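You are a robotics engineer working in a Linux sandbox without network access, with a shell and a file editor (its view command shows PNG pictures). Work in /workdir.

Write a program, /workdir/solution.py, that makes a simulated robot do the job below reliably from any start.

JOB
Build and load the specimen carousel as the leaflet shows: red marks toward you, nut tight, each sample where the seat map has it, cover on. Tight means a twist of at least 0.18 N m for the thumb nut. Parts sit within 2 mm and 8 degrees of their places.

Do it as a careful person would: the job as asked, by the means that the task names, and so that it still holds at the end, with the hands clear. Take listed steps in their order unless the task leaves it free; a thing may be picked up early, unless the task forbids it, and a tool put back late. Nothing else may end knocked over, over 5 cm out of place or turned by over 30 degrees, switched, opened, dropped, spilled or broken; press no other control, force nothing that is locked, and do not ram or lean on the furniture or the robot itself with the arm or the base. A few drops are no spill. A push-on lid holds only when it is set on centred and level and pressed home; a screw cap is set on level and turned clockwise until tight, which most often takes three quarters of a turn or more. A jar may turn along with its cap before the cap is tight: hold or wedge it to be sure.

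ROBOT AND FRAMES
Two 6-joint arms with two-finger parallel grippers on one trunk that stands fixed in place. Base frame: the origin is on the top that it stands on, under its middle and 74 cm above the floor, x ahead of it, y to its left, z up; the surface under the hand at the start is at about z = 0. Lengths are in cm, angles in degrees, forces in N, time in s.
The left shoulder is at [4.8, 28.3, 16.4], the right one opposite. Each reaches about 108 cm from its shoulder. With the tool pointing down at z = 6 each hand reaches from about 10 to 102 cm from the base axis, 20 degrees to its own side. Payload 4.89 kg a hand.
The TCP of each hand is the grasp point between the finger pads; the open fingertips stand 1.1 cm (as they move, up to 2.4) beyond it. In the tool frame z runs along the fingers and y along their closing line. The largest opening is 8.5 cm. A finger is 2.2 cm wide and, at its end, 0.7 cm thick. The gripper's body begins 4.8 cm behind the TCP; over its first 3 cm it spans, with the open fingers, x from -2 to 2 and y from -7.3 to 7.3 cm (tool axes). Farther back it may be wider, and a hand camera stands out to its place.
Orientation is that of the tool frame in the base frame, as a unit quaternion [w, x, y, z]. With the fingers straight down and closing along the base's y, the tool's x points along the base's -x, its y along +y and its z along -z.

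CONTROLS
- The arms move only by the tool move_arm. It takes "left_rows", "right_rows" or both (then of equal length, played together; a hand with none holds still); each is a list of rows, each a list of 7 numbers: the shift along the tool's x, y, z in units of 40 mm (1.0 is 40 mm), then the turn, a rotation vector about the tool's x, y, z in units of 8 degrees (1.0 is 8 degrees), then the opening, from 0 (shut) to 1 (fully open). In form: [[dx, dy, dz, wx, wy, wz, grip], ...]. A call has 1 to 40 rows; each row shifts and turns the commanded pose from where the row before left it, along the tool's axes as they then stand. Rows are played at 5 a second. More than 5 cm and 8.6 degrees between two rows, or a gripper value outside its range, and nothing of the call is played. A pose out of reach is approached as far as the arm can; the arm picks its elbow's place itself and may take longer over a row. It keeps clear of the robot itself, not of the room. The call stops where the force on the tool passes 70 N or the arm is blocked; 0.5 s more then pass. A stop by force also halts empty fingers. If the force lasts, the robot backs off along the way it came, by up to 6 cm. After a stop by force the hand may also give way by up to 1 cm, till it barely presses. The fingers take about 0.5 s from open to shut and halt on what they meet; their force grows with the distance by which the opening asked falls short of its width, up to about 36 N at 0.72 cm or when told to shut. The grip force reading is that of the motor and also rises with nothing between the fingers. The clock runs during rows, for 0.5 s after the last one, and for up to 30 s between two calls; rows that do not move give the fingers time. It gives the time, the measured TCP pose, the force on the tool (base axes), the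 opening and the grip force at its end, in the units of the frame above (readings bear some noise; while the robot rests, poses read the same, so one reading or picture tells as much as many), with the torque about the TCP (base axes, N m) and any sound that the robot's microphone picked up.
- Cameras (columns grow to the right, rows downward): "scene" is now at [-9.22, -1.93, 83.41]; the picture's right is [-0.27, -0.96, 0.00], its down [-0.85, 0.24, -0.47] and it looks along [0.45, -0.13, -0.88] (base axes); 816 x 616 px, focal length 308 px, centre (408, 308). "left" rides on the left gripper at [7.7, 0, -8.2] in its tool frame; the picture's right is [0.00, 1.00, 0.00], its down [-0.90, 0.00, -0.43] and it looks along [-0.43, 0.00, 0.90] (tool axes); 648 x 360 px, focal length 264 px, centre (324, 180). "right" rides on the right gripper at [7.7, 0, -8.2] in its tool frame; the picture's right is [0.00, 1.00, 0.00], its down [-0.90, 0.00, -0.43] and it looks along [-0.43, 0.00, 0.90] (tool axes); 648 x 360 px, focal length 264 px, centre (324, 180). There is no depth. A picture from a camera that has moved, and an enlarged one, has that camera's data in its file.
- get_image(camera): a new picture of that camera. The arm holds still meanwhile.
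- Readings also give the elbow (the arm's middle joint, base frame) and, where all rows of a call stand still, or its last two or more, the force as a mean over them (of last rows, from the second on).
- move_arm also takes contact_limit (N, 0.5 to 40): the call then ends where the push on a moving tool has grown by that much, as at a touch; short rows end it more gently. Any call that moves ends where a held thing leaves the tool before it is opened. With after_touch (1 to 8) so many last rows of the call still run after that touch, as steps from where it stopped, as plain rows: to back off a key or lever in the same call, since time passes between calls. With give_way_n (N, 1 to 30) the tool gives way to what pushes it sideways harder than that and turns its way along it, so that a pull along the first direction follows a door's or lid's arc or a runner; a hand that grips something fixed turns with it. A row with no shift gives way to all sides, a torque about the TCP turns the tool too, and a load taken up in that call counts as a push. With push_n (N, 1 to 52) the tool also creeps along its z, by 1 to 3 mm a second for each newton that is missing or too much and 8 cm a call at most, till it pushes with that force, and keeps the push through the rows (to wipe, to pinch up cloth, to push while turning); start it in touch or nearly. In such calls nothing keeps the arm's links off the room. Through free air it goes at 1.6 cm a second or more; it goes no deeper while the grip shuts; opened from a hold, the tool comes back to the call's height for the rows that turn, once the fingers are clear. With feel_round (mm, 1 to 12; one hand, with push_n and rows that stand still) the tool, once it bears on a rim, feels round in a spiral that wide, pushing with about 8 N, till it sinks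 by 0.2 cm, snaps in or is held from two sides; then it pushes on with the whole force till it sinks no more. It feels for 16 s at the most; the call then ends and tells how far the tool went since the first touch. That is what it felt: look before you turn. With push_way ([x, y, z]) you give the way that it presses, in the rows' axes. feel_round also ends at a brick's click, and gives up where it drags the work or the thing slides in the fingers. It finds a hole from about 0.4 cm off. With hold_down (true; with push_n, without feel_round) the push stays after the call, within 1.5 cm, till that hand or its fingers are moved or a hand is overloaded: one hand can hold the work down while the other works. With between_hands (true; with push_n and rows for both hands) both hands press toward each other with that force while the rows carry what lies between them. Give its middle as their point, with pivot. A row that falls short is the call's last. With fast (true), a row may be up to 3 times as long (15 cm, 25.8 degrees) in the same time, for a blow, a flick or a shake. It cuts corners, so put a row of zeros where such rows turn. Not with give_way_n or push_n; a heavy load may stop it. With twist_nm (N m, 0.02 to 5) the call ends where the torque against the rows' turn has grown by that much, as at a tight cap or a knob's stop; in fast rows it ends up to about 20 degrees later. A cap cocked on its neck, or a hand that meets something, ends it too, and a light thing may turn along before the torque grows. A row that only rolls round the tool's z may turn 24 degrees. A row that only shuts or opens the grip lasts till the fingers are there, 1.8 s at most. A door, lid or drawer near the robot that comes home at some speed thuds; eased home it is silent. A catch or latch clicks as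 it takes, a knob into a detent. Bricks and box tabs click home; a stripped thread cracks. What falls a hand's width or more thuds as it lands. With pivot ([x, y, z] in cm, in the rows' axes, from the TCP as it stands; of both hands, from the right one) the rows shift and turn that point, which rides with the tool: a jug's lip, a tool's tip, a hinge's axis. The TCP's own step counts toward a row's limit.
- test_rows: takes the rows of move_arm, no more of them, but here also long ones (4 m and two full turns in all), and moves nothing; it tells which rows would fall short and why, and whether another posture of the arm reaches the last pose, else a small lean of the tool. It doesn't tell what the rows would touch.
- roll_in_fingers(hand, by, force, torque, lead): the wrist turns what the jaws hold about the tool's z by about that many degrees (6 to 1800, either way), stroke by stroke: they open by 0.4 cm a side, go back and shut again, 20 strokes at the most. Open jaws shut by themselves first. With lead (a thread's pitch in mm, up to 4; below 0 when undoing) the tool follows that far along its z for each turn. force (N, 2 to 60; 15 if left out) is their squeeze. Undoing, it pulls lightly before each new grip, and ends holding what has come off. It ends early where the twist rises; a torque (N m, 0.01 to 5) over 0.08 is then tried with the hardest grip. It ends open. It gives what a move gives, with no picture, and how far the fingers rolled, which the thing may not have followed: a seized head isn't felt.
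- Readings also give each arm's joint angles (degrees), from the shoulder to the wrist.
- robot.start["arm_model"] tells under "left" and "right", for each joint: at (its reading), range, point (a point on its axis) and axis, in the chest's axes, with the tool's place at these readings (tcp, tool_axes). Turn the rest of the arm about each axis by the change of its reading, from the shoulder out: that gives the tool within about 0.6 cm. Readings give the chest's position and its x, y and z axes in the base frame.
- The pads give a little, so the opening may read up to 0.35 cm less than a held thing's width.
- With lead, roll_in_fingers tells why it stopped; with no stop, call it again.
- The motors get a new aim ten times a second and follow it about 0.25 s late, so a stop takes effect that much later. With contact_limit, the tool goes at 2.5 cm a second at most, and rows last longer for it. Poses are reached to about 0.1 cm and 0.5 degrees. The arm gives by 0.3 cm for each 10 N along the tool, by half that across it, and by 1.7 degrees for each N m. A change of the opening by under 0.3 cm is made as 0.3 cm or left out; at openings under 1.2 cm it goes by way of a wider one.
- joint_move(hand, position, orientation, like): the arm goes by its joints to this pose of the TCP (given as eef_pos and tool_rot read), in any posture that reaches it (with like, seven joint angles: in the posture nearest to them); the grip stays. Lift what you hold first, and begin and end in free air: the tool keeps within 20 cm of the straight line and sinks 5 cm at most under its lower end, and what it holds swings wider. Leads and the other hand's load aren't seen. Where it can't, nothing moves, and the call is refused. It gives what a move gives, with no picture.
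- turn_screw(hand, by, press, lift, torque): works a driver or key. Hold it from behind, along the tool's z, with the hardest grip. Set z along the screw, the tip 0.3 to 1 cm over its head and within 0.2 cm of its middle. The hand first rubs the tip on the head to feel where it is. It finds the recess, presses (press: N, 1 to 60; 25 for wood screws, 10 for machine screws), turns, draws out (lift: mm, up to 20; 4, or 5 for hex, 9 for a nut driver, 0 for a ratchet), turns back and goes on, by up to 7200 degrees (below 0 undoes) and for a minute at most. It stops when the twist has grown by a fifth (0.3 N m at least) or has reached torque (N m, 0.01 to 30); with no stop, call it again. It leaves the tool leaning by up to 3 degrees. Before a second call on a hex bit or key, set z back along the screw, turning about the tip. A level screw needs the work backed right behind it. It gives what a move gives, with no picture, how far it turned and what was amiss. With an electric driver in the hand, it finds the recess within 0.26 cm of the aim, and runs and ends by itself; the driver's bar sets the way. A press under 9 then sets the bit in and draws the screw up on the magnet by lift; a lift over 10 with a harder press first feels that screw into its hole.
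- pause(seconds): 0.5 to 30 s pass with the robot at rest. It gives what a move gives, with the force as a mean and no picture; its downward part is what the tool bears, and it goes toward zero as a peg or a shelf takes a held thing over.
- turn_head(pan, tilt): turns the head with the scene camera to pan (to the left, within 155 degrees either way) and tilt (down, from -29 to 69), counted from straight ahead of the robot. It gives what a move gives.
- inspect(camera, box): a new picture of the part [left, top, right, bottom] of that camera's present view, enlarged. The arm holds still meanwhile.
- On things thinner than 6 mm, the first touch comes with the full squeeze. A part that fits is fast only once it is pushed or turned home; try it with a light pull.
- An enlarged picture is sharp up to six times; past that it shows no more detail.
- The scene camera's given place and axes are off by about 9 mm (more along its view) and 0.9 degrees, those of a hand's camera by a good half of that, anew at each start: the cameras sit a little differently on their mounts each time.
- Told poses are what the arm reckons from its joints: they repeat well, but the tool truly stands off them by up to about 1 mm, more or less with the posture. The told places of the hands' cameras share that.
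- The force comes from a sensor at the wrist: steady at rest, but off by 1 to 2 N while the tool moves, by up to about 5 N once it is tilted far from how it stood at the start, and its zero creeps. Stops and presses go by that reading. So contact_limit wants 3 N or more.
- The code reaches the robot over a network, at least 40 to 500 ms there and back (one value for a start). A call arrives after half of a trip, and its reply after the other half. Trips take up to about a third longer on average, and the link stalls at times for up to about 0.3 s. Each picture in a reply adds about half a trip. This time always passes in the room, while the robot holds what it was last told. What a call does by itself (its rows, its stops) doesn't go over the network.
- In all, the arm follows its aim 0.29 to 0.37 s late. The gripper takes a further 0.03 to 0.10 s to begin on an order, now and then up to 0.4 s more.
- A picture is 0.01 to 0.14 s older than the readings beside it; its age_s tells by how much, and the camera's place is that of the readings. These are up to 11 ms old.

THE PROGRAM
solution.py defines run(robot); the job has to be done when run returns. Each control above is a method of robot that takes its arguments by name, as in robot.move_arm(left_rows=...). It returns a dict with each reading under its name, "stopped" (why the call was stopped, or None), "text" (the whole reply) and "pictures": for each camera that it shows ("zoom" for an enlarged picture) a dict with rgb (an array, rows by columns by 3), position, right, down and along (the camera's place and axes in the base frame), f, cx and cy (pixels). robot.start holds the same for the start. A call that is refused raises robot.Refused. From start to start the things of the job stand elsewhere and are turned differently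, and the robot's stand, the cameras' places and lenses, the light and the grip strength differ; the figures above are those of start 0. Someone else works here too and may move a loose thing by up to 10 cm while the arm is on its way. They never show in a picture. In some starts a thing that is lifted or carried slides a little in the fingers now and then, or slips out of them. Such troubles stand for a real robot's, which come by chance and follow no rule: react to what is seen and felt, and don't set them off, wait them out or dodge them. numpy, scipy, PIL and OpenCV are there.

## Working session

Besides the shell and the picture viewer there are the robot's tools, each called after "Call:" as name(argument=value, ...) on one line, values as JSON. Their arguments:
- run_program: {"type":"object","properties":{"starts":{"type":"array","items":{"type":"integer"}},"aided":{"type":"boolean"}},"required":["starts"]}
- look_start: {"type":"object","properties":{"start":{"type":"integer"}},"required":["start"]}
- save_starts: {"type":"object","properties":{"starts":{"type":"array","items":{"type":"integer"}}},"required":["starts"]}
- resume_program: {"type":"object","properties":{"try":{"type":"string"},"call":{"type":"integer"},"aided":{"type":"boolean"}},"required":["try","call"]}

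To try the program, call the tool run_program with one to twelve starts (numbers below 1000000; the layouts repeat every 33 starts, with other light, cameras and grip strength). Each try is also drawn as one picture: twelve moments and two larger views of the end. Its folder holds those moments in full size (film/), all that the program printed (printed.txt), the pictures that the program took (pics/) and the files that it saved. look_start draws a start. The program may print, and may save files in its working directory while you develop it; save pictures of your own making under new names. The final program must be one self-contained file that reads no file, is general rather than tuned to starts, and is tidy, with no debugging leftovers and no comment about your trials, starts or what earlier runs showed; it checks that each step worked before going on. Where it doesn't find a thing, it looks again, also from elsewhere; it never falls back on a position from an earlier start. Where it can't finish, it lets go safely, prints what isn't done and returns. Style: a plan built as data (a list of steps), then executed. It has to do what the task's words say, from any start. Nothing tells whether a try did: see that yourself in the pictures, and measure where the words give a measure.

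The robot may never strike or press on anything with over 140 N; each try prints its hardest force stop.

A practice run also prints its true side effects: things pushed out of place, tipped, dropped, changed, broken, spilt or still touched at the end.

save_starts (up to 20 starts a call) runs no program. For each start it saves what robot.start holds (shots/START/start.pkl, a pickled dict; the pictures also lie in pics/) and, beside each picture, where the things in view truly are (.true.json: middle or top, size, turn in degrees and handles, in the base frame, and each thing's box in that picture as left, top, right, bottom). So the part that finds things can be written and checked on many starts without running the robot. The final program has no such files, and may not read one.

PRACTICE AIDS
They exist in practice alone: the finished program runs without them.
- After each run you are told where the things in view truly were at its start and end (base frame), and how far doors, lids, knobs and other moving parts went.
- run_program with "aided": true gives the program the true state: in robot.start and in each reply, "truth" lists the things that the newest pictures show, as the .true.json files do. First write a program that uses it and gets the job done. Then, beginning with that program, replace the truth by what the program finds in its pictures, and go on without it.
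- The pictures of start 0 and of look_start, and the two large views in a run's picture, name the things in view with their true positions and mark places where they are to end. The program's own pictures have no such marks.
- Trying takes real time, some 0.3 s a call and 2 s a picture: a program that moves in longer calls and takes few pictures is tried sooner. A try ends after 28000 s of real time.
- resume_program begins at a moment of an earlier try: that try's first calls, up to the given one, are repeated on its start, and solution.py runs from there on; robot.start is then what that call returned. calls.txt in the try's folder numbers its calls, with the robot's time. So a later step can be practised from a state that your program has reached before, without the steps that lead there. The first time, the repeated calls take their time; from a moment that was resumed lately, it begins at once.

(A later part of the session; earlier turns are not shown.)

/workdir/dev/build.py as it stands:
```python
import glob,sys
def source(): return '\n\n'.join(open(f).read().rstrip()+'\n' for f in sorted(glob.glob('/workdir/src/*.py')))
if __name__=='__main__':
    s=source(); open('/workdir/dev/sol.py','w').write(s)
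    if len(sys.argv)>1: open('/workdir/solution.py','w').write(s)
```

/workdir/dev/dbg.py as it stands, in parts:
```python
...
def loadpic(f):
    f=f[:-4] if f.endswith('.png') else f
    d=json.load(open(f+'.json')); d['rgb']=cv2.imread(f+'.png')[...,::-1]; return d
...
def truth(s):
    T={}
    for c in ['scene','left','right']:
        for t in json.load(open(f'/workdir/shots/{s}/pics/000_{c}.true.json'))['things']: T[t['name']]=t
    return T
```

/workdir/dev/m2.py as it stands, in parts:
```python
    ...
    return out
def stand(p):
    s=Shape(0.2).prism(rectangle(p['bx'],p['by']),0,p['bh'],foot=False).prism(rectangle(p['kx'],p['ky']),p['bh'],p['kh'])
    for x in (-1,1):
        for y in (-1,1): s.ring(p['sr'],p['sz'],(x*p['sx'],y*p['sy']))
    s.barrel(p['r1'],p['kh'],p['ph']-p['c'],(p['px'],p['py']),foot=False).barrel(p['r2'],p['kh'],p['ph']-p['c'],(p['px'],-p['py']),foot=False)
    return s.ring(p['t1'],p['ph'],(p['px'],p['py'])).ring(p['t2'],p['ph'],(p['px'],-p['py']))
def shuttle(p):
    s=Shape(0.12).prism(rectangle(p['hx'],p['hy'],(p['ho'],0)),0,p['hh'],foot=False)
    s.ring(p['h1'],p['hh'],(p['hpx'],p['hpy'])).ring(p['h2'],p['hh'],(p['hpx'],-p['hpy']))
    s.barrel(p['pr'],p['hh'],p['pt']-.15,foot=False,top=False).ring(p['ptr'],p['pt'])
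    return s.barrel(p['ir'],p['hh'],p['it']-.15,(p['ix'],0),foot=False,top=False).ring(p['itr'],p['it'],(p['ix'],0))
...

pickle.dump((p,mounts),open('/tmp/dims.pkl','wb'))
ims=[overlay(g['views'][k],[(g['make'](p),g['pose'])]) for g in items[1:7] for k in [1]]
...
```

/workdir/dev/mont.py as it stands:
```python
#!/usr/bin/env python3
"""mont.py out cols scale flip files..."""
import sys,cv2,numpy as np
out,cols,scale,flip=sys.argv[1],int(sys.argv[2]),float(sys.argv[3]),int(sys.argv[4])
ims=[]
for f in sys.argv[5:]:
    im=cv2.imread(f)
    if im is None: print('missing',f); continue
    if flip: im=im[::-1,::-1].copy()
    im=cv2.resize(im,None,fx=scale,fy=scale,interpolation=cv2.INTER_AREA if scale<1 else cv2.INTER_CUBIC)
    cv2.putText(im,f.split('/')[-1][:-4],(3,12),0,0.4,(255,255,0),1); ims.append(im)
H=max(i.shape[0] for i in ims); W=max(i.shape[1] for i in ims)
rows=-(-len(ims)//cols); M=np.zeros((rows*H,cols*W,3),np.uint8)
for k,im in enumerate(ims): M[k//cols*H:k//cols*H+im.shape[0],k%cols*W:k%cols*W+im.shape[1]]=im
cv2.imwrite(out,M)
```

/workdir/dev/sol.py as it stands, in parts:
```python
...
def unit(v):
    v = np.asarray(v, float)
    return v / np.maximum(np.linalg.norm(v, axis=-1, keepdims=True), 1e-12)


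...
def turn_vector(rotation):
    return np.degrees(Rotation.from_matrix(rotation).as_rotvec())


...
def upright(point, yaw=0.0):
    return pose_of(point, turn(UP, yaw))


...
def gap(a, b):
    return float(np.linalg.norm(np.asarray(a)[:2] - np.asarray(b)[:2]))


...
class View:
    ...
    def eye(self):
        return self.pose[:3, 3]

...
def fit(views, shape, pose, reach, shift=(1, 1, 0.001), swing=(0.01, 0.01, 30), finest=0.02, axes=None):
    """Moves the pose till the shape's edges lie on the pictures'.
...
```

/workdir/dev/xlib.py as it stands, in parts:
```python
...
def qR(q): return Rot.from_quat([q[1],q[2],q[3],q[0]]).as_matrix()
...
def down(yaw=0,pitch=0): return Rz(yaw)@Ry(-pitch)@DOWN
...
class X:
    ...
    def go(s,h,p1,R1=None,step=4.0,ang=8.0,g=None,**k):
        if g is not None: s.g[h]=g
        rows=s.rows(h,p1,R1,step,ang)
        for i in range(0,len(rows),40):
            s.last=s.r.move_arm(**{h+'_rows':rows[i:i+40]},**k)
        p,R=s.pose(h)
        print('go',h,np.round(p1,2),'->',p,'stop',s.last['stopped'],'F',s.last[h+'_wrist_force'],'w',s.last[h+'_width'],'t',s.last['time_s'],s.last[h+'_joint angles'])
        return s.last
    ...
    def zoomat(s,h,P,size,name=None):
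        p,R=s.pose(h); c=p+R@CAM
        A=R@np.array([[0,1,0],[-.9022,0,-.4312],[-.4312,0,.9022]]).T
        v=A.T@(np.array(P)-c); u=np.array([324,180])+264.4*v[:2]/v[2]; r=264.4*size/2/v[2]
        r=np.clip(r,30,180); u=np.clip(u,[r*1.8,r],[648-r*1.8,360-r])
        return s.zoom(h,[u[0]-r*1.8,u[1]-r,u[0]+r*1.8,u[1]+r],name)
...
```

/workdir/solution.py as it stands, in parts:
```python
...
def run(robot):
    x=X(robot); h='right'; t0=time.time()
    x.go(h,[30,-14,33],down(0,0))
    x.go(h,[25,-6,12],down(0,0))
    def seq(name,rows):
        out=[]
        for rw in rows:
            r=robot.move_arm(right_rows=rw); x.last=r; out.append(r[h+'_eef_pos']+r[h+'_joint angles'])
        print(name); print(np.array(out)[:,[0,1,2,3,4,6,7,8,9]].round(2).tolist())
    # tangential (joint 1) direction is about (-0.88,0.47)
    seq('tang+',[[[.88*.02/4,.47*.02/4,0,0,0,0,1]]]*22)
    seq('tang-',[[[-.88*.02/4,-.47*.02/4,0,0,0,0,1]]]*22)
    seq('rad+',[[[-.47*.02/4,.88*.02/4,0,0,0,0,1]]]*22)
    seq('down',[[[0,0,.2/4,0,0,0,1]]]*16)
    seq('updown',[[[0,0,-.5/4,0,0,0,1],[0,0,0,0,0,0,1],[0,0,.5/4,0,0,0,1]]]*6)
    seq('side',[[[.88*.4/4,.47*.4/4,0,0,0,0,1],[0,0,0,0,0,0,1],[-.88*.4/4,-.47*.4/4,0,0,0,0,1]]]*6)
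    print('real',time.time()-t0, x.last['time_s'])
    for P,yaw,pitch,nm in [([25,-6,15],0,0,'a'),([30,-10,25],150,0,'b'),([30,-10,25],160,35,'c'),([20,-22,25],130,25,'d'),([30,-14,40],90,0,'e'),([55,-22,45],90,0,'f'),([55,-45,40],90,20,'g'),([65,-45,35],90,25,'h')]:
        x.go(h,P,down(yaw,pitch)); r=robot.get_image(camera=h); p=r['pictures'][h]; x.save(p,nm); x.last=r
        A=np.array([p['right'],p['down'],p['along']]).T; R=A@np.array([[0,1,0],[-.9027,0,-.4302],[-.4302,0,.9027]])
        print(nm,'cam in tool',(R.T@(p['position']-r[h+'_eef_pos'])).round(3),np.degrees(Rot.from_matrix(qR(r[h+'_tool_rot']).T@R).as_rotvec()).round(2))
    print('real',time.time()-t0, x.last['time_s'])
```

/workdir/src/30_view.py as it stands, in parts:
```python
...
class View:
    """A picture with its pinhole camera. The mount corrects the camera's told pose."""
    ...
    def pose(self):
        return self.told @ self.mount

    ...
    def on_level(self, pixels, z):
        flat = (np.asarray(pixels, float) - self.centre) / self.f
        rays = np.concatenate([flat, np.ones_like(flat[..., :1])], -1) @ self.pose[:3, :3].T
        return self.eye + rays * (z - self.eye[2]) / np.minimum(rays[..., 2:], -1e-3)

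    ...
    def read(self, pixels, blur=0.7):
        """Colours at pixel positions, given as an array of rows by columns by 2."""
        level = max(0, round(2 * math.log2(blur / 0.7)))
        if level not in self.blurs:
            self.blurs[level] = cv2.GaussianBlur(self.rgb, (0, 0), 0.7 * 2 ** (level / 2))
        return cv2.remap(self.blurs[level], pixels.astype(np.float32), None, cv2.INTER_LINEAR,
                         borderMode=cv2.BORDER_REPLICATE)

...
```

```bash
cd /workdir; python3 -c "
import numpy as np
np.set_printoptions(suppress=True,linewidth=200,precision=2)
L=open('runs/008_start0/printed.txt').read().split('\n')
for n in ('tang+','tang-','rad+'):
    a=np.array(eval(L[L.index(n)+1])); d=a[:,:2]-[25,-6]
    print(n,'t',d@[-.88,.47]); print('   r',d@[.47,.88]); print('   J1',a[:,3]); print('   J2',a[:,4])
"
sed -i 's/^    def seq(name,rows):/    def seq(name,rows):\n        return/; s/x.save(p,nm); x.last=r/x.save(p,nm); print(r.keys()); r=x.last=robot.pause(seconds=.5)/' solution.py
```

```text
tang+ t [0.05 0.05 0.14 0.14 0.14 0.14 0.14 0.24 0.23 0.23 0.23 0.34 0.34 0.34 0.34 0.47 0.46 0.46 0.46 0.46 0.55 0.54]
   r [ 0.05  0.05  0.01  0.01  0.01  0.01  0.01 -0.    0.    0.    0.   -0.02 -0.02 -0.02 -0.02  0.06  0.05  0.05  0.05  0.05  0.03  0.03]
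   J1 [43.  43.  43.2 43.2 43.2 43.2 43.2 43.3 43.3 43.3 43.3 43.4 43.4 43.4 43.4 43.6 43.6 43.6 43.6 43.6 43.7 43.7]
   J2 [-4.9 -4.9 -4.9 -4.9 -4.9 -4.9 -4.9 -4.9 -4.9 -4.9 -4.9 -4.9 -4.9 -4.9 -4.9 -4.8 -4.8 -4.8 -4.8 -4.8 -4.9 -4.9]
tang- t [0.54 0.54 0.44 0.44 0.44 0.44 0.44 0.32 0.32 0.32 0.32 0.32 0.23 0.23 0.23 0.23 0.13 0.14 0.14 0.14 0.14 0.03]
   r [ 0.03  0.03  0.05  0.05  0.05  0.05  0.05  0.05  0.05  0.05  0.05  0.05 -0.03 -0.03 -0.03 -0.03  0.01  0.01  0.01  0.01  0.01  0.05]
   J1 [43.7 43.7 43.6 43.6 43.6 43.6 43.6 43.5 43.5 43.5 43.5 43.5 43.3 43.3 43.3 43.3 43.1 43.1 43.1 43.1 43.1 43. ]
   J2 [-4.9 -4.9 -4.8 -4.8 -4.8 -4.8 -4.8 -4.8 -4.8 -4.8 -4.8 -4.8 -4.9 -4.9 -4.9 -4.9 -4.9 -4.9 -4.9 -4.9 -4.9 -4.8]
rad+ t [0.04 0.04 0.05 0.05 0.05 0.05 0.05 0.09 0.08 0.08 0.08 0.08 0.09 0.09 0.09 0.09 0.03 0.03 0.03 0.03 0.03 0.06]
   r [0.05 0.05 0.13 0.13 0.13 0.13 0.13 0.23 0.24 0.24 0.24 0.24 0.35 0.35 0.35 0.35 0.45 0.46 0.45 0.46 0.46 0.54]
   J1 [43.  43.  43.1 43.1 43.1 43.1 43.1 43.2 43.2 43.2 43.2 43.2 43.3 43.2 43.2 43.2 43.2 43.2 43.2 43.2 43.2 43.3]
   J2 [-4.8 -4.8 -4.7 -4.7 -4.7 -4.7 -4.7 -4.5 -4.5 -4.5 -4.5 -4.5 -4.4 -4.4 -4.4 -4.4 -4.2 -4.2 -4.2 -4.2 -4.2 -4. ]
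```

Call:
run_program(starts=[0])

```text
start 0: the program ran to its end; ended at 29 s after 26 calls; force stops 0; side effects: none; picture: runs/009_start0/film.png
truly, at the start (base frame, cm): stage shuttle middle [30.9, -24.0, 2.8], turned 84.0 degrees; height sleeve middle [23.5, -14.8, 0.6], turned -154.0 degrees; stub turret middle [27.2, -39.8, 1.0], turned -11.0 degrees; beam current cup middle [18.6, 30.8, 1.0], turned 172.0 degrees; garnet sample middle [9.1, 8.6, 1.0], turned 59.0 degrees; alumina sample middle [16.6, -4.1, 1.0], turned 29.0 degrees; malachite sample middle [9.1, 24.8, 1.0], turned 47.0 degrees; sulphur sample middle [15.6, 18.6, 1.0], turned 151.0 degrees; graphite sample middle [44.1, -13.4, 1.0], turned -17.0 degrees; rhodonite sample middle [42.5, -8.8, 1.0], turned -91.0 degrees; azurite sample middle [33.9, -5.8, 1.0], turned -110.0 degrees; carnelian sample middle [37.0, 29.2, 1.0], turned -49.0 degrees; fluorite sample middle [40.9, 0.0, 1.0], turned 97.0 degrees; dust cover middle [39.6, 15.2, 2.7], turned -87.0 degrees; thumb nut middle [41.1, -18.0, 0.6], turned 47.0 degrees; seat map middle [57.4, 24.4, 12.8], turned -93.0 degrees
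truly, at the end (base frame, cm): stage shuttle middle [30.9, -24.0, 2.8], turned 84.0 degrees; height sleeve middle [23.5, -14.8, 0.6], turned -154.0 degrees; stub turret middle [27.2, -39.8, 1.0], turned -11.0 degrees; beam current cup middle [18.6, 30.8, 1.0], turned 172.0 degrees; garnet sample middle [9.1, 8.6, 1.0], turned 59.0 degrees; alumina sample middle [16.6, -4.1, 1.0], turned 29.0 degrees; malachite sample middle [9.1, 24.8, 1.0], turned 47.0 degrees; sulphur sample middle [15.6, 18.6, 1.0], turned 151.0 degrees; graphite sample middle [44.1, -13.4, 1.0], turned -17.0 degrees; rhodonite sample middle [42.5, -8.8, 1.0], turned -91.0 degrees; azurite sample middle [33.9, -5.8, 1.0], turned -110.0 degrees; carnelian sample middle [37.0, 29.2, 1.0], turned -49.0 degrees; fluorite sample middle [40.9, 0.0, 1.0], turned 97.0 degrees; dust cover middle [39.6, 15.2, 2.7], turned -87.0 degrees; thumb nut middle [41.1, -18.0, 0.6], turned 47.0 degrees; seat map middle [57.4, 24.4, 12.8], turned -93.0 degrees
go right [ 30 -14  33] -> [ 29.92 -14.06  32.99] stop None F [0.6, -0.3, 0.5] w 8.53 t 2.1 [28.1, -20.6, 0.0, 109.2, 88.7, 90.1, 28.1]
go right [25 -6 12] -> [25.   -5.92 12.07] stop None F [0.0, -0.1, 0.9] w 8.53 t 4.0 [43.1, -4.8, 0.0, 129.8, 124.9, 90.1, 43.1]
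real 1.894831895828247 4.0
go right [25 -6 15] -> [24.92 -6.03 14.92] stop None F [0.2, -0.3, -0.2] w 8.53 t 4.8 [43.0, -7.8, 0.0, 127.4, 119.7, 90.0, 43.0]
dict_keys(['stopped', 'text', 'taken', 'pictures'])
a cam in tool [ 7.768  0.019 -8.22 ] [-0.07 -0.08  0.  ]
go right [ 30 -10  25] -> [ 30.1  -10.06  25.  ] stop None F [0.0, 0.7, -0.2] w 8.53 t 10.5 [33.1, -14.4, 0.0, 116.7, 102.1, 89.5, -116.9]
dict_keys(['stopped', 'text', 'taken', 'pictures'])
b cam in tool [ 7.599 -0.036 -8.198] [ 0.09 -0.04 -0.17]
go right [ 30 -10  25] -> [ 30.02 -10.02  24.98] stop None F [-1.0, -0.3, -0.1] w 8.53 t 13.3 [19.4, -4.0, 0.0, 107.6, 75.4, 68.7, -146.0]
dict_keys(['stopped', 'text', 'taken', 'pictures'])
c cam in tool [ 7.607 -0.024 -8.117] [-0.04 -0.01 -0.07]
go right [ 20 -22  25] -> [ 19.96 -21.92  25.02] stop None F [-0.6, 0.0, 0.0] w 8.53 t 15.9 [-3.3, -42.9, 0.0, 129.3, 68.9, 72.1, -136.1]
dict_keys(['stopped', 'text', 'taken', 'pictures'])
d cam in tool [ 7.618  0.067 -8.104] [ 0.26 -0.1   0.09]
go right [ 30 -14  40] -> [ 30.06 -14.08  40.  ] stop None F [-0.1, 0.0, 0.3] w 8.53 t 18.9 [27.7, -19.3, 0.0, 98.0, 78.5, 89.7, -62.1]
dict_keys(['stopped', 'text', 'taken', 'pictures'])
e cam in tool [ 7.616  0.05  -8.191] [ 0.12  0.09 -0.02]
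go right [ 55 -22  45] -> [ 55.1  -21.99  45.05] stop None F [-0.5, -0.4, -0.4] w 8.53 t 22.2 [7.5, 4.8, 0.0, 69.7, 74.5, 90.1, -82.4]
dict_keys(['stopped', 'text', 'taken', 'pictures'])
f cam in tool [ 7.689  0.041 -8.201] [-0.01 -0.02 -0.  ]
go right [ 55 -45  40] -> [ 54.94 -45.07  40.04] stop None F [-0.3, -0.5, 0.4] w 8.53 t 25.2 [-28.5, -0.3, 0.0, 82.1, 72.0, 72.5, -120.2]
dict_keys(['stopped', 'text', 'taken', 'pictures'])
g cam in tool [ 7.678  0.109 -8.175] [ 0.04 -0.14 -0.08]
go right [ 65 -45  35] -> [ 64.95 -44.97  34.92] stop None F [-1.1, -0.7, 0.2] w 8.53 t 27.6 [-25.4, 13.5, 0.0, 74.9, 77.1, 67.7, -117.6]
dict_keys(['stopped', 'text', 'taken', 'pictures'])
h cam in tool [ 7.686  0.079 -8.077] [-0.14 -0.03 -0.07]
real 17.03052067756653 28.8
```

```bash
cd /workdir; cat > solution.py <<'EOF'
import sys,os,time; sys.path.insert(0,'/workdir/dev')
from xlib import *
def run(robot):
    x=X(robot); h='right'; out=[]
    x.go(h,[30,-14,33],down(0,0))
    x.go(h,[25,-5,9],down(0,0))
    def mv(*ds):
        for d in ds:
            x.last=robot.move_arm(right_rows=[[-d[0]/4,d[1]/4,-d[2]/4,0,0,0,1]])
        r=x.last; p=x.zoomat(h,[25.4,-4.5,3.5],8); out.append((ds,{k:v for k,v in r.items() if k!='pictures'},p))
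    for a in ([2,0,0],[0,2,0],[0,0,2],[1.76,-.94,0],[.94,1.76,0]):
        a=np.array(a,float); mv(a,-a); mv(-a,a)
    mv([.12,0,0]); mv([.12,0,0]); mv([-.12,0,0]); mv([-.12,0,0]); mv([0,.12,0]); mv([0,-.12,0]); mv([0,0,-1]); mv([0,0,-1]); mv([0,0,2])
    pickle.dump(out,open('seq.pkl','wb'))
EOF
cd runs/009_start0;  ../../dev/mont.py /tmp/m0.png 3 1 1 b.png c.png d.png f.png g.png h.png
```

```text
(no output)
```

Call:
run_program(starts=[0])

```text
start 0: the program ran to its end; ended at 32 s after 50 calls; force stops 0; side effects: none; picture: runs/010_start0/film.png
truly, at the start (base frame, cm): stage shuttle middle [30.9, -24.0, 2.8], turned 84.0 degrees; height sleeve middle [23.5, -14.8, 0.6], turned -154.0 degrees; stub turret middle [27.2, -39.8, 1.0], turned -11.0 degrees; beam current cup middle [18.6, 30.8, 1.0], turned 172.0 degrees; garnet sample middle [9.1, 8.6, 1.0], turned 59.0 degrees; alumina sample middle [16.6, -4.1, 1.0], turned 29.0 degrees; malachite sample middle [9.1, 24.8, 1.0], turned 47.0 degrees; sulphur sample middle [15.6, 18.6, 1.0], turned 151.0 degrees; graphite sample middle [44.1, -13.4, 1.0], turned -17.0 degrees; rhodonite sample middle [42.5, -8.8, 1.0], turned -91.0 degrees; azurite sample middle [33.9, -5.8, 1.0], turned -110.0 degrees; carnelian sample middle [37.0, 29.2, 1.0], turned -49.0 degrees; fluorite sample middle [40.9, 0.0, 1.0], turned 97.0 degrees; dust cover middle [39.6, 15.2, 2.7], turned -87.0 degrees; thumb nut middle [41.1, -18.0, 0.6], turned 47.0 degrees; seat map middle [57.4, 24.4, 12.8], turned -93.0 degrees
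truly, at the end (base frame, cm): stage shuttle middle [30.9, -24.0, 2.8], turned 84.0 degrees; height sleeve middle [23.5, -14.8, 0.6], turned -154.0 degrees; stub turret middle [27.2, -39.8, 1.0], turned -11.0 degrees; beam current cup middle [18.6, 30.8, 1.0], turned 172.0 degrees; garnet sample middle [9.1, 8.6, 1.0], turned 59.0 degrees; alumina sample middle [16.6, -4.1, 1.0], turned 29.0 degrees; malachite sample middle [9.1, 24.8, 1.0], turned 47.0 degrees; sulphur sample middle [15.6, 18.6, 1.0], turned 151.0 degrees; graphite sample middle [44.1, -13.4, 1.0], turned -17.0 degrees; rhodonite sample middle [42.5, -8.8, 1.0], turned -91.0 degrees; azurite sample middle [33.9, -5.8, 1.0], turned -110.0 degrees; carnelian sample middle [37.0, 29.2, 1.0], turned -49.0 degrees; fluorite sample middle [40.9, 0.0, 1.0], turned 97.0 degrees; dust cover middle [39.6, 15.2, 2.7], turned -87.0 degrees; thumb nut middle [41.1, -18.0, 0.6], turned 47.0 degrees; stub storage block middle [26.5, 17.0, 0.8], turned -90.0 degrees
go right [ 30 -14  33] -> [ 29.92 -14.06  32.99] stop None F [0.6, -0.3, 0.5] w 8.53 t 2.1 [28.1, -20.6, 0.0, 109.2, 88.7, 90.1, 28.1]
go right [25 -5  9] -> [24.95 -4.97  9.01] stop None F [0.5, 0.0, 0.2] w 8.53 t 4.2 [44.2, -0.3, 0.0, 131.2, 130.8, 90.1, 44.2]
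```

View /tmp/m0.png

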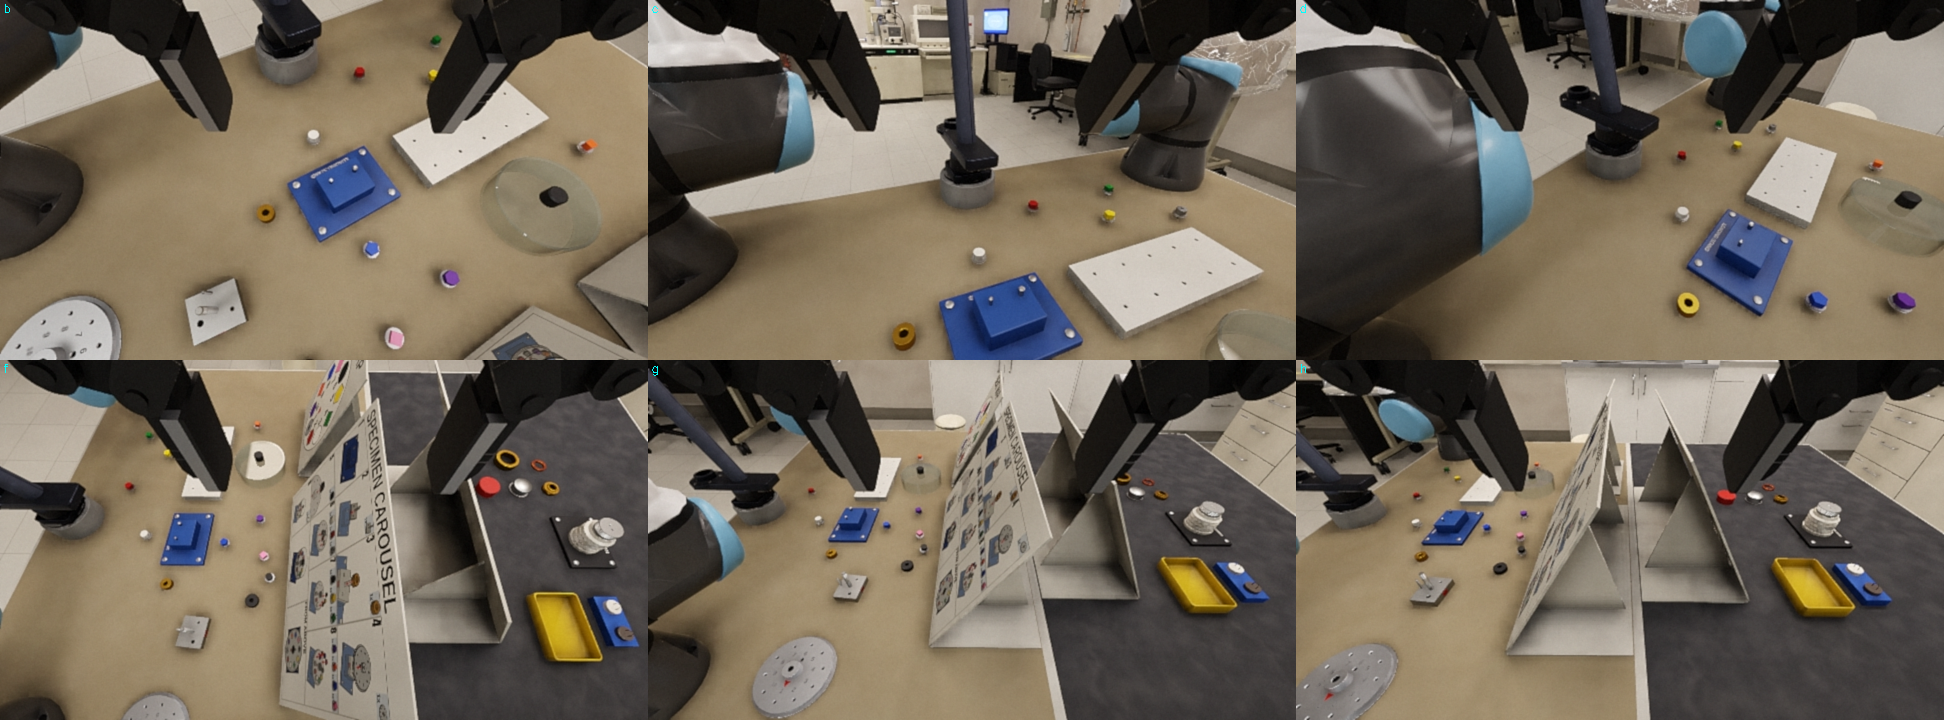

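```bash
cd /workdir/dev; cat > m3.py <<'EOF'
from dbg import *
import xlib
src=open('m2.py').read(); exec(src[src.index('def stand'):src.index('def shuttle')])
p,mounts=pickle.load(open('/tmp/dims.pkl','rb'))
out=pickle.load(open('/workdir/runs/010_start0/seq.pkl','rb'))
c=np.zeros(3)
for ds,r,pic in out:
    c=c+np.sum(ds,0)
    v=View(pic,mounts['right']); P=fit([v],stand(p),upright([25.42,-4.52,0]),0.15,shift=(1,1,.0001),swing=(.001,.001,.001))
    R=v.told[:3,:3]@np.array([[0,1,0],[-.9027,0,-.4302],[-.4302,0,.9027]])
    tc=v.told[:3,3]-R@[7.7,0,-8.185]; te=np.array(r['right_eef_pos'])
    print(np.round(ds[-1],1),'eef-cmd',(te-c-[25,-5,9]).round(2),'camtcp-eef',(tc-te).round(2),'stand by cam',P[:2,3].round(3),'rot diff',turn_vector(xlib.qR(r['right_tool_rot'])@R.T).round(2),turn_vector(R@xlib.DOWN).round(2))
EOF
python3 m3.py
```

```text
[-2. -0. -0.] eef-cmd [0.   0.03 0.01] camtcp-eef [-0.08  0.06  0.02] stand by cam [25.375 -4.499] rot diff [-0.03 -0.03 -0.01] [ 0.03 -0.09  0.01]
[2. 0. 0.] eef-cmd [-0.06  0.    0.02] camtcp-eef [-0.08  0.05 -0.  ] stand by cam [25.393 -4.499] rot diff [-0.03  0.06  0.  ] [ 0.03  0.05 -0.  ]
[-0. -2. -0.] eef-cmd [-0.06  0.06  0.  ] camtcp-eef [-0.06  0.04  0.01] stand by cam [25.4   -4.507] rot diff [-0.02  0.12  0.01] [ 0.13  0.11 -0.01]
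[0. 2. 0.] eef-cmd [-0.03  0.03  0.01] camtcp-eef [-0.06  0.05 -0.01] stand by cam [25.39  -4.517] rot diff [-0.05  0.12  0.01] [-0.07  0.11 -0.01]
[-0. -0. -2.] eef-cmd [0.   0.04 0.01] camtcp-eef [-0.08  0.04  0.01] stand by cam [25.39  -4.525] rot diff [-0.    0.11  0.01] [ 0.    0.12 -0.01]
[0. 0. 2.] eef-cmd [-0.08  0.    0.04] camtcp-eef [-0.09  0.04 -0.01] stand by cam [25.363 -4.517] rot diff [0.04 0.05 0.01] [ 0.08  0.06 -0.01]
[-1.8  0.9 -0. ] eef-cmd [-0.02  0.05  0.01] camtcp-eef [-0.1   0.03 -0.01] stand by cam [25.368 -4.521] rot diff [0.   0.08 0.01] [-0.    0.03 -0.01]
[ 1.8 -0.9  0. ] eef-cmd [-0.02  0.02 -0.01] camtcp-eef [-0.05  0.06  0.  ] stand by cam [25.398 -4.508] rot diff [0.03 0.06 0.01] [ 0.08  0.17 -0.01]
[-0.9 -1.8 -0. ] eef-cmd [-0.04  0.06  0.  ] camtcp-eef [-0.05  0.05 -0.01] stand by cam [25.408 -4.509] rot diff [0.03 0.01 0.01] [ 0.08  0.1  -0.01]
[0.9 1.8 0. ] eef-cmd [-0.06  0.04 -0.02] camtcp-eef [-0.06  0.03  0.02] stand by cam [25.394 -4.534] rot diff [-0.06  0.1  -0.01] [-0.06  0.13  0.01]
[0.1 0.  0. ] eef-cmd [-0.07  0.05  0.02] camtcp-eef [-0.07  0.02 -0.02] stand by cam [25.381 -4.517] rot diff [-0.04  0.12  0.  ] [ 0.04  0.11 -0.  ]
[0.1 0.  0. ] eef-cmd [-0.1   0.02 -0.01] camtcp-eef [-0.02  0.03  0.02] stand by cam [25.43  -4.512] rot diff [-0.04  0.14  0.02] [ 0.04  0.09 -0.02]
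[-0.1  0.   0. ] eef-cmd [-0.07  0.03  0.01] camtcp-eef [-0.06  0.05 -0.04] stand by cam [25.378 -4.502] rot diff [-0.02  0.03  0.01] [ 0.02  0.08 -0.01]
[-0.1  0.   0. ] eef-cmd [-0.02  0.07  0.  ] camtcp-eef [-0.09  0.03 -0.01] stand by cam [25.388 -4.515] rot diff [-0.04  0.02  0.03] [ 0.04  0.09 -0.03]
[0.  0.1 0. ] eef-cmd [ 0.    0.02 -0.04] camtcp-eef [-0.11  0.05  0.01] stand by cam [25.357 -4.514] rot diff [-0.03  0.11  0.02] [ 0.03  0.12 -0.02]
[ 0.  -0.1  0. ] eef-cmd [-0.04  0.07 -0.03] camtcp-eef [-0.07  0.03  0.01] stand by cam [25.389 -4.519] rot diff [-0.06  0.12  0.02] [ 0.06  0.11 -0.02]
[ 0  0 -1] eef-cmd [-0.02  0.1   0.03] camtcp-eef [-0.07  0.02  0.  ] stand by cam [25.386 -4.51 ] rot diff [-0.02  0.12  0.02] [ 0.02  0.11 -0.02]
[ 0  0 -1] eef-cmd [-0.05  0.05  0.01] camtcp-eef [-0.08  0.    0.01] stand by cam [25.408 -4.528] rot diff [-0.03  0.11  0.02] [ 0.03  0.12 -0.02]
[0 0 2] eef-cmd [-0.06  0.04 -0.02] camtcp-eef [-0.06  0.05  0.06] stand by cam [25.406 -4.498] rot diff [0.04 0.04 0.  ] [ 0.08  0.08 -0.  ]
```

```bash
cd /workdir
cd dev; cat > m4.py <<'EOF'
from dbg import *
p,mounts=pickle.load(open('/tmp/dims.pkl','rb'))
V={n:View(loadpic('/workdir/runs/009_start0/'+n),mounts['right']) for n in 'bcdfgh'}
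off={'b':(0,0),'c':(648,0),'d':(1296,0),'f':(0,360),'g':(648,360),'h':(1296,360)}
def tri(name,**obs):
    A=np.zeros((3,3)); b=np.zeros(3); L=[]
    for n,(X,Y) in obs.items():
        v=V[n]; u=np.array([647-(X-off[n][0]),359-(Y-off[n][1])]); d=unit(v.pose[:3,:3]@np.r_[(u-v.centre)/v.f,1]); M=np.eye(3)-np.outer(d,d); A+=M; b+=M@v.eye; L.append((M,v.eye))
    P=np.linalg.solve(A,b); print(name,P.round(1),[round(float(np.linalg.norm(M@(P-e))),1) for M,e in L])
tri('leaf top right',g=(1052,540),h=(1583,527))
tri('leaf top left',f=(378,400),h=(1608,398))
tri('leaf bottom right',g=(930,641),h=(1507,648),f=(281,704))
tri('leaf base back',g=(1040,647),h=(1628,654))
tri('second top right',f=(510,622),g=(1128,497))
tri('second bottom right',f=(503,641),g=(1138,597),h=(1747,600))
tri('map top right',f=(368,375),g=(1001,390),h=(1612,392))
tri('pole foot',c=(966,143),d=(1611,110),f=(30,493),g=(735,478))
tri('plate front',c=(984,157),d=(1648,121),f=(82,492),g=(779,478),b=(305,33))
tri('plate back',c=(950,123),d=(1577,92),g=(703,473))
tri('pole',g=(651,393),h=(1297,440))
for n,(X,Y) in dict(g=(651,393)).items():
    v=V[n]; u=np.array([647-(X-off[n][0]),359-(Y-off[n][1])]); d=v.pose[:3,:3]@np.r_[(u-v.centre)/v.f,1]; print('pole y=0',v.eye-d*v.eye[1]/d[1])
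for n,(X,Y) in [('c',(956,2)),('d',(1590,2))]:
    v=V[n]; u=np.array([647-(X-off[n][0]),359-(Y-off[n][1])]); d=v.pose[:3,:3]@np.r_[(u-v.centre)/v.f,1]; print('pole y=0',v.eye-d*v.eye[1]/d[1])
print('foot',V['b'].on_level([647-290,359-85],0),V['f'].on_level([647-104,359-(515-360)],0),V['c'].on_level([647-(968-648),359-208],0))
print('table edge',V['b'].on_level([647-100,359-85],0),V['g'].on_level([647-(1045-648),359-(680-360)],0),V['f'].on_level([647-200,359-(370-360)],0))
EOF
python3 m4.py; python3 -c "
from dbg import *
for s in range(33):
    T=truth(s); L=[(n.split()[0],t['centre'][:2]) for n,t in T.items() if t['centre'][0]<10 and n!='leaflet' or 84<t['centre'][0]]
    P=[(n,np.array(t['centre'][:2])) for n,t in T.items() if n not in('leaflet','seat map','stub storage block')]
    c=sorted((round(gap(a[1],b[1])-max(T[a[0]]['size'][:2])/2-max(T[b[0]]['size'][:2])/2,1),a[0][:7],b[0][:7]) for i,a in enumerate(P) for b in P[:i])
    print(s,L,c[0])
"
```

```text
leaf top right [ 62.1 -37.6  27. ] [0.9, 0.9]
leaf top left [62.5  5.6 26.7] [0.3, 0.3]
leaf bottom right [ 48.3 -35.3   1.8] [0.1, 0.1, 0.1]
leaf base back [ 66.2 -36.5   2.7] [0.1, 0.1]
second top right [ 75.4 -25.2  24.1] [0.5, 0.5]
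second bottom right [ 88.2 -25.2   0.6] [0.5, 0.2, 0.3]
map top right [62.  12.7 26.4] [0.4, 0.8, 0.8]
pole foot [-1.2  0.2 10.2] [0.4, 0.4, 0.3, 0.4]
plate front [ 7.9  0.  10.7] [0.4, 1.1, 0.7, 0.9, 0.3]
plate back [-7.4 -0.8 11.8] [0.3, 0.1, 0.4]
pole [ 49.1 -45.8  39. ] [4.9, 4.9]
pole y=0 [-6.022  0.    28.782]
pole y=0 [-5.229  0.    30.506]
pole y=0 [-4.13   0.    24.598]
foot [ 4.692 -2.043  0.   ] [4.619 1.301 0.   ] [ 4.48 -1.31  0.  ]
table edge [-10.5   -29.449   0.   ] [ 66.793 -40.477   0.   ] [15.767 54.218 -0.   ]
0 [('garnet', [9.1, 8.6]), ('malachite', [9.1, 24.8])] (3.0, 'rhodoni', 'graphit')
1 [] (2.9, 'dust co', 'graphit')
2 [('height', [8.5, -9.3]), ('beam', [8.5, 2.9]), ('malachite', [1.6, 16.8])] (3.4, 'thumb n', 'height ')
3 [('height', [93.4, 12.6]), ('malachite', [88.2, -6.7]), ('graphite', [86.7, -1.6]), ('rhodonite', [93.9, -6.9])] (3.4, 'graphit', 'malachi')
4 [] (3.7, 'dust co', 'fluorit')
5 [('alumina', [8.3, 12.6])] (3.1, 'thumb n', 'graphit')
6 [('rhodonite', [7.7, 9.3])] (3.4, 'carneli', 'sulphur')
7 [] (1.5, 'carneli', 'rhodoni')
8 [('stage', [9.5, -9.1]), ('garnet', [9.8, 12.2]), ('graphite', [8.4, 1.3])] (3.1, 'sulphur', 'beam cu')
9 [('malachite', [6.9, 3.4])] (3.1, 'thumb n', 'stub tu')
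10 [('rhodonite', [8.6, 27.1]), ('fluorite', [8.8, 4.7])] (3.3, 'azurite', 'sulphur')
11 [('stub', [8.9, -21.6]), ('garnet', [2.5, 11.5])] (2.7, 'malachi', 'beam cu')
12 [] (3.5, 'azurite', 'alumina')
13 [('sulphur', [93.0, -13.4]), ('rhodonite', [89.2, -30.0]), ('azurite', [84.6, 11.4]), ('carnelian', [93.9, -4.2]), ('thumb', [87.9, -1.3])] (4.2, 'rhodoni', 'malachi')
14 [('height', [7.8, -6.7]), ('stub', [5.7, -27.4]), ('alumina', [6.8, 11.7]), ('malachite', [5.3, 6.3])] (3.7, 'malachi', 'alumina')
15 [] (2.3, 'malachi', 'alumina')
16 [('beam', [2.1, 9.4]), ('garnet', [9.2, -4.6]), ('malachite', [6.6, 8.0]), ('sulphur', [7.1, 13.0]), ('rhodonite', [8.6, 17.4])] (2.4, 'thumb n', 'alumina')
17 [] (3.3, 'fluorit', 'alumina')
18 [('alumina', [9.7, 8.2])] (2.4, 'fluorit', 'carneli')
19 [] (3.9, 'carneli', 'sulphur')
20 [('height', [6.5, 8.3]), ('garnet', [4.6, 8.2]), ('graphite', [8.5, 14.4])] (-0.1, 'garnet ', 'height ')
21 [('fluorite', [3.8, 12.7])] (2.8, 'malachi', 'stage s')
22 [] (2.9, 'azurite', 'alumina')
23 [] (0.4, 'dust co', 'sulphur')
24 [] (3.0, 'dust co', 'malachi')
25 [('beam', [9.1, 0.2])] (3.0, 'thumb n', 'rhodoni')
26 [] (2.8, 'dust co', 'azurite')
27 [('fluorite', [6.1, 16.3])] (2.5, 'sulphur', 'garnet ')
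28 [('graphite', [4.0, 18.7])] (2.6, 'carneli', 'malachi')
29 [] (3.0, 'graphit', 'stage s')
30 [('azurite', [8.1, -14.5]), ('carnelian', [9.4, -9.0])] (3.3, 'graphit', 'stage s')
31 [] (3.0, 'alumina', 'stage s')
32 [('azurite', [9.8, -9.8]), ('carnelian', [8.7, 21.4])] (2.6, 'beam cu', 'height ')
```

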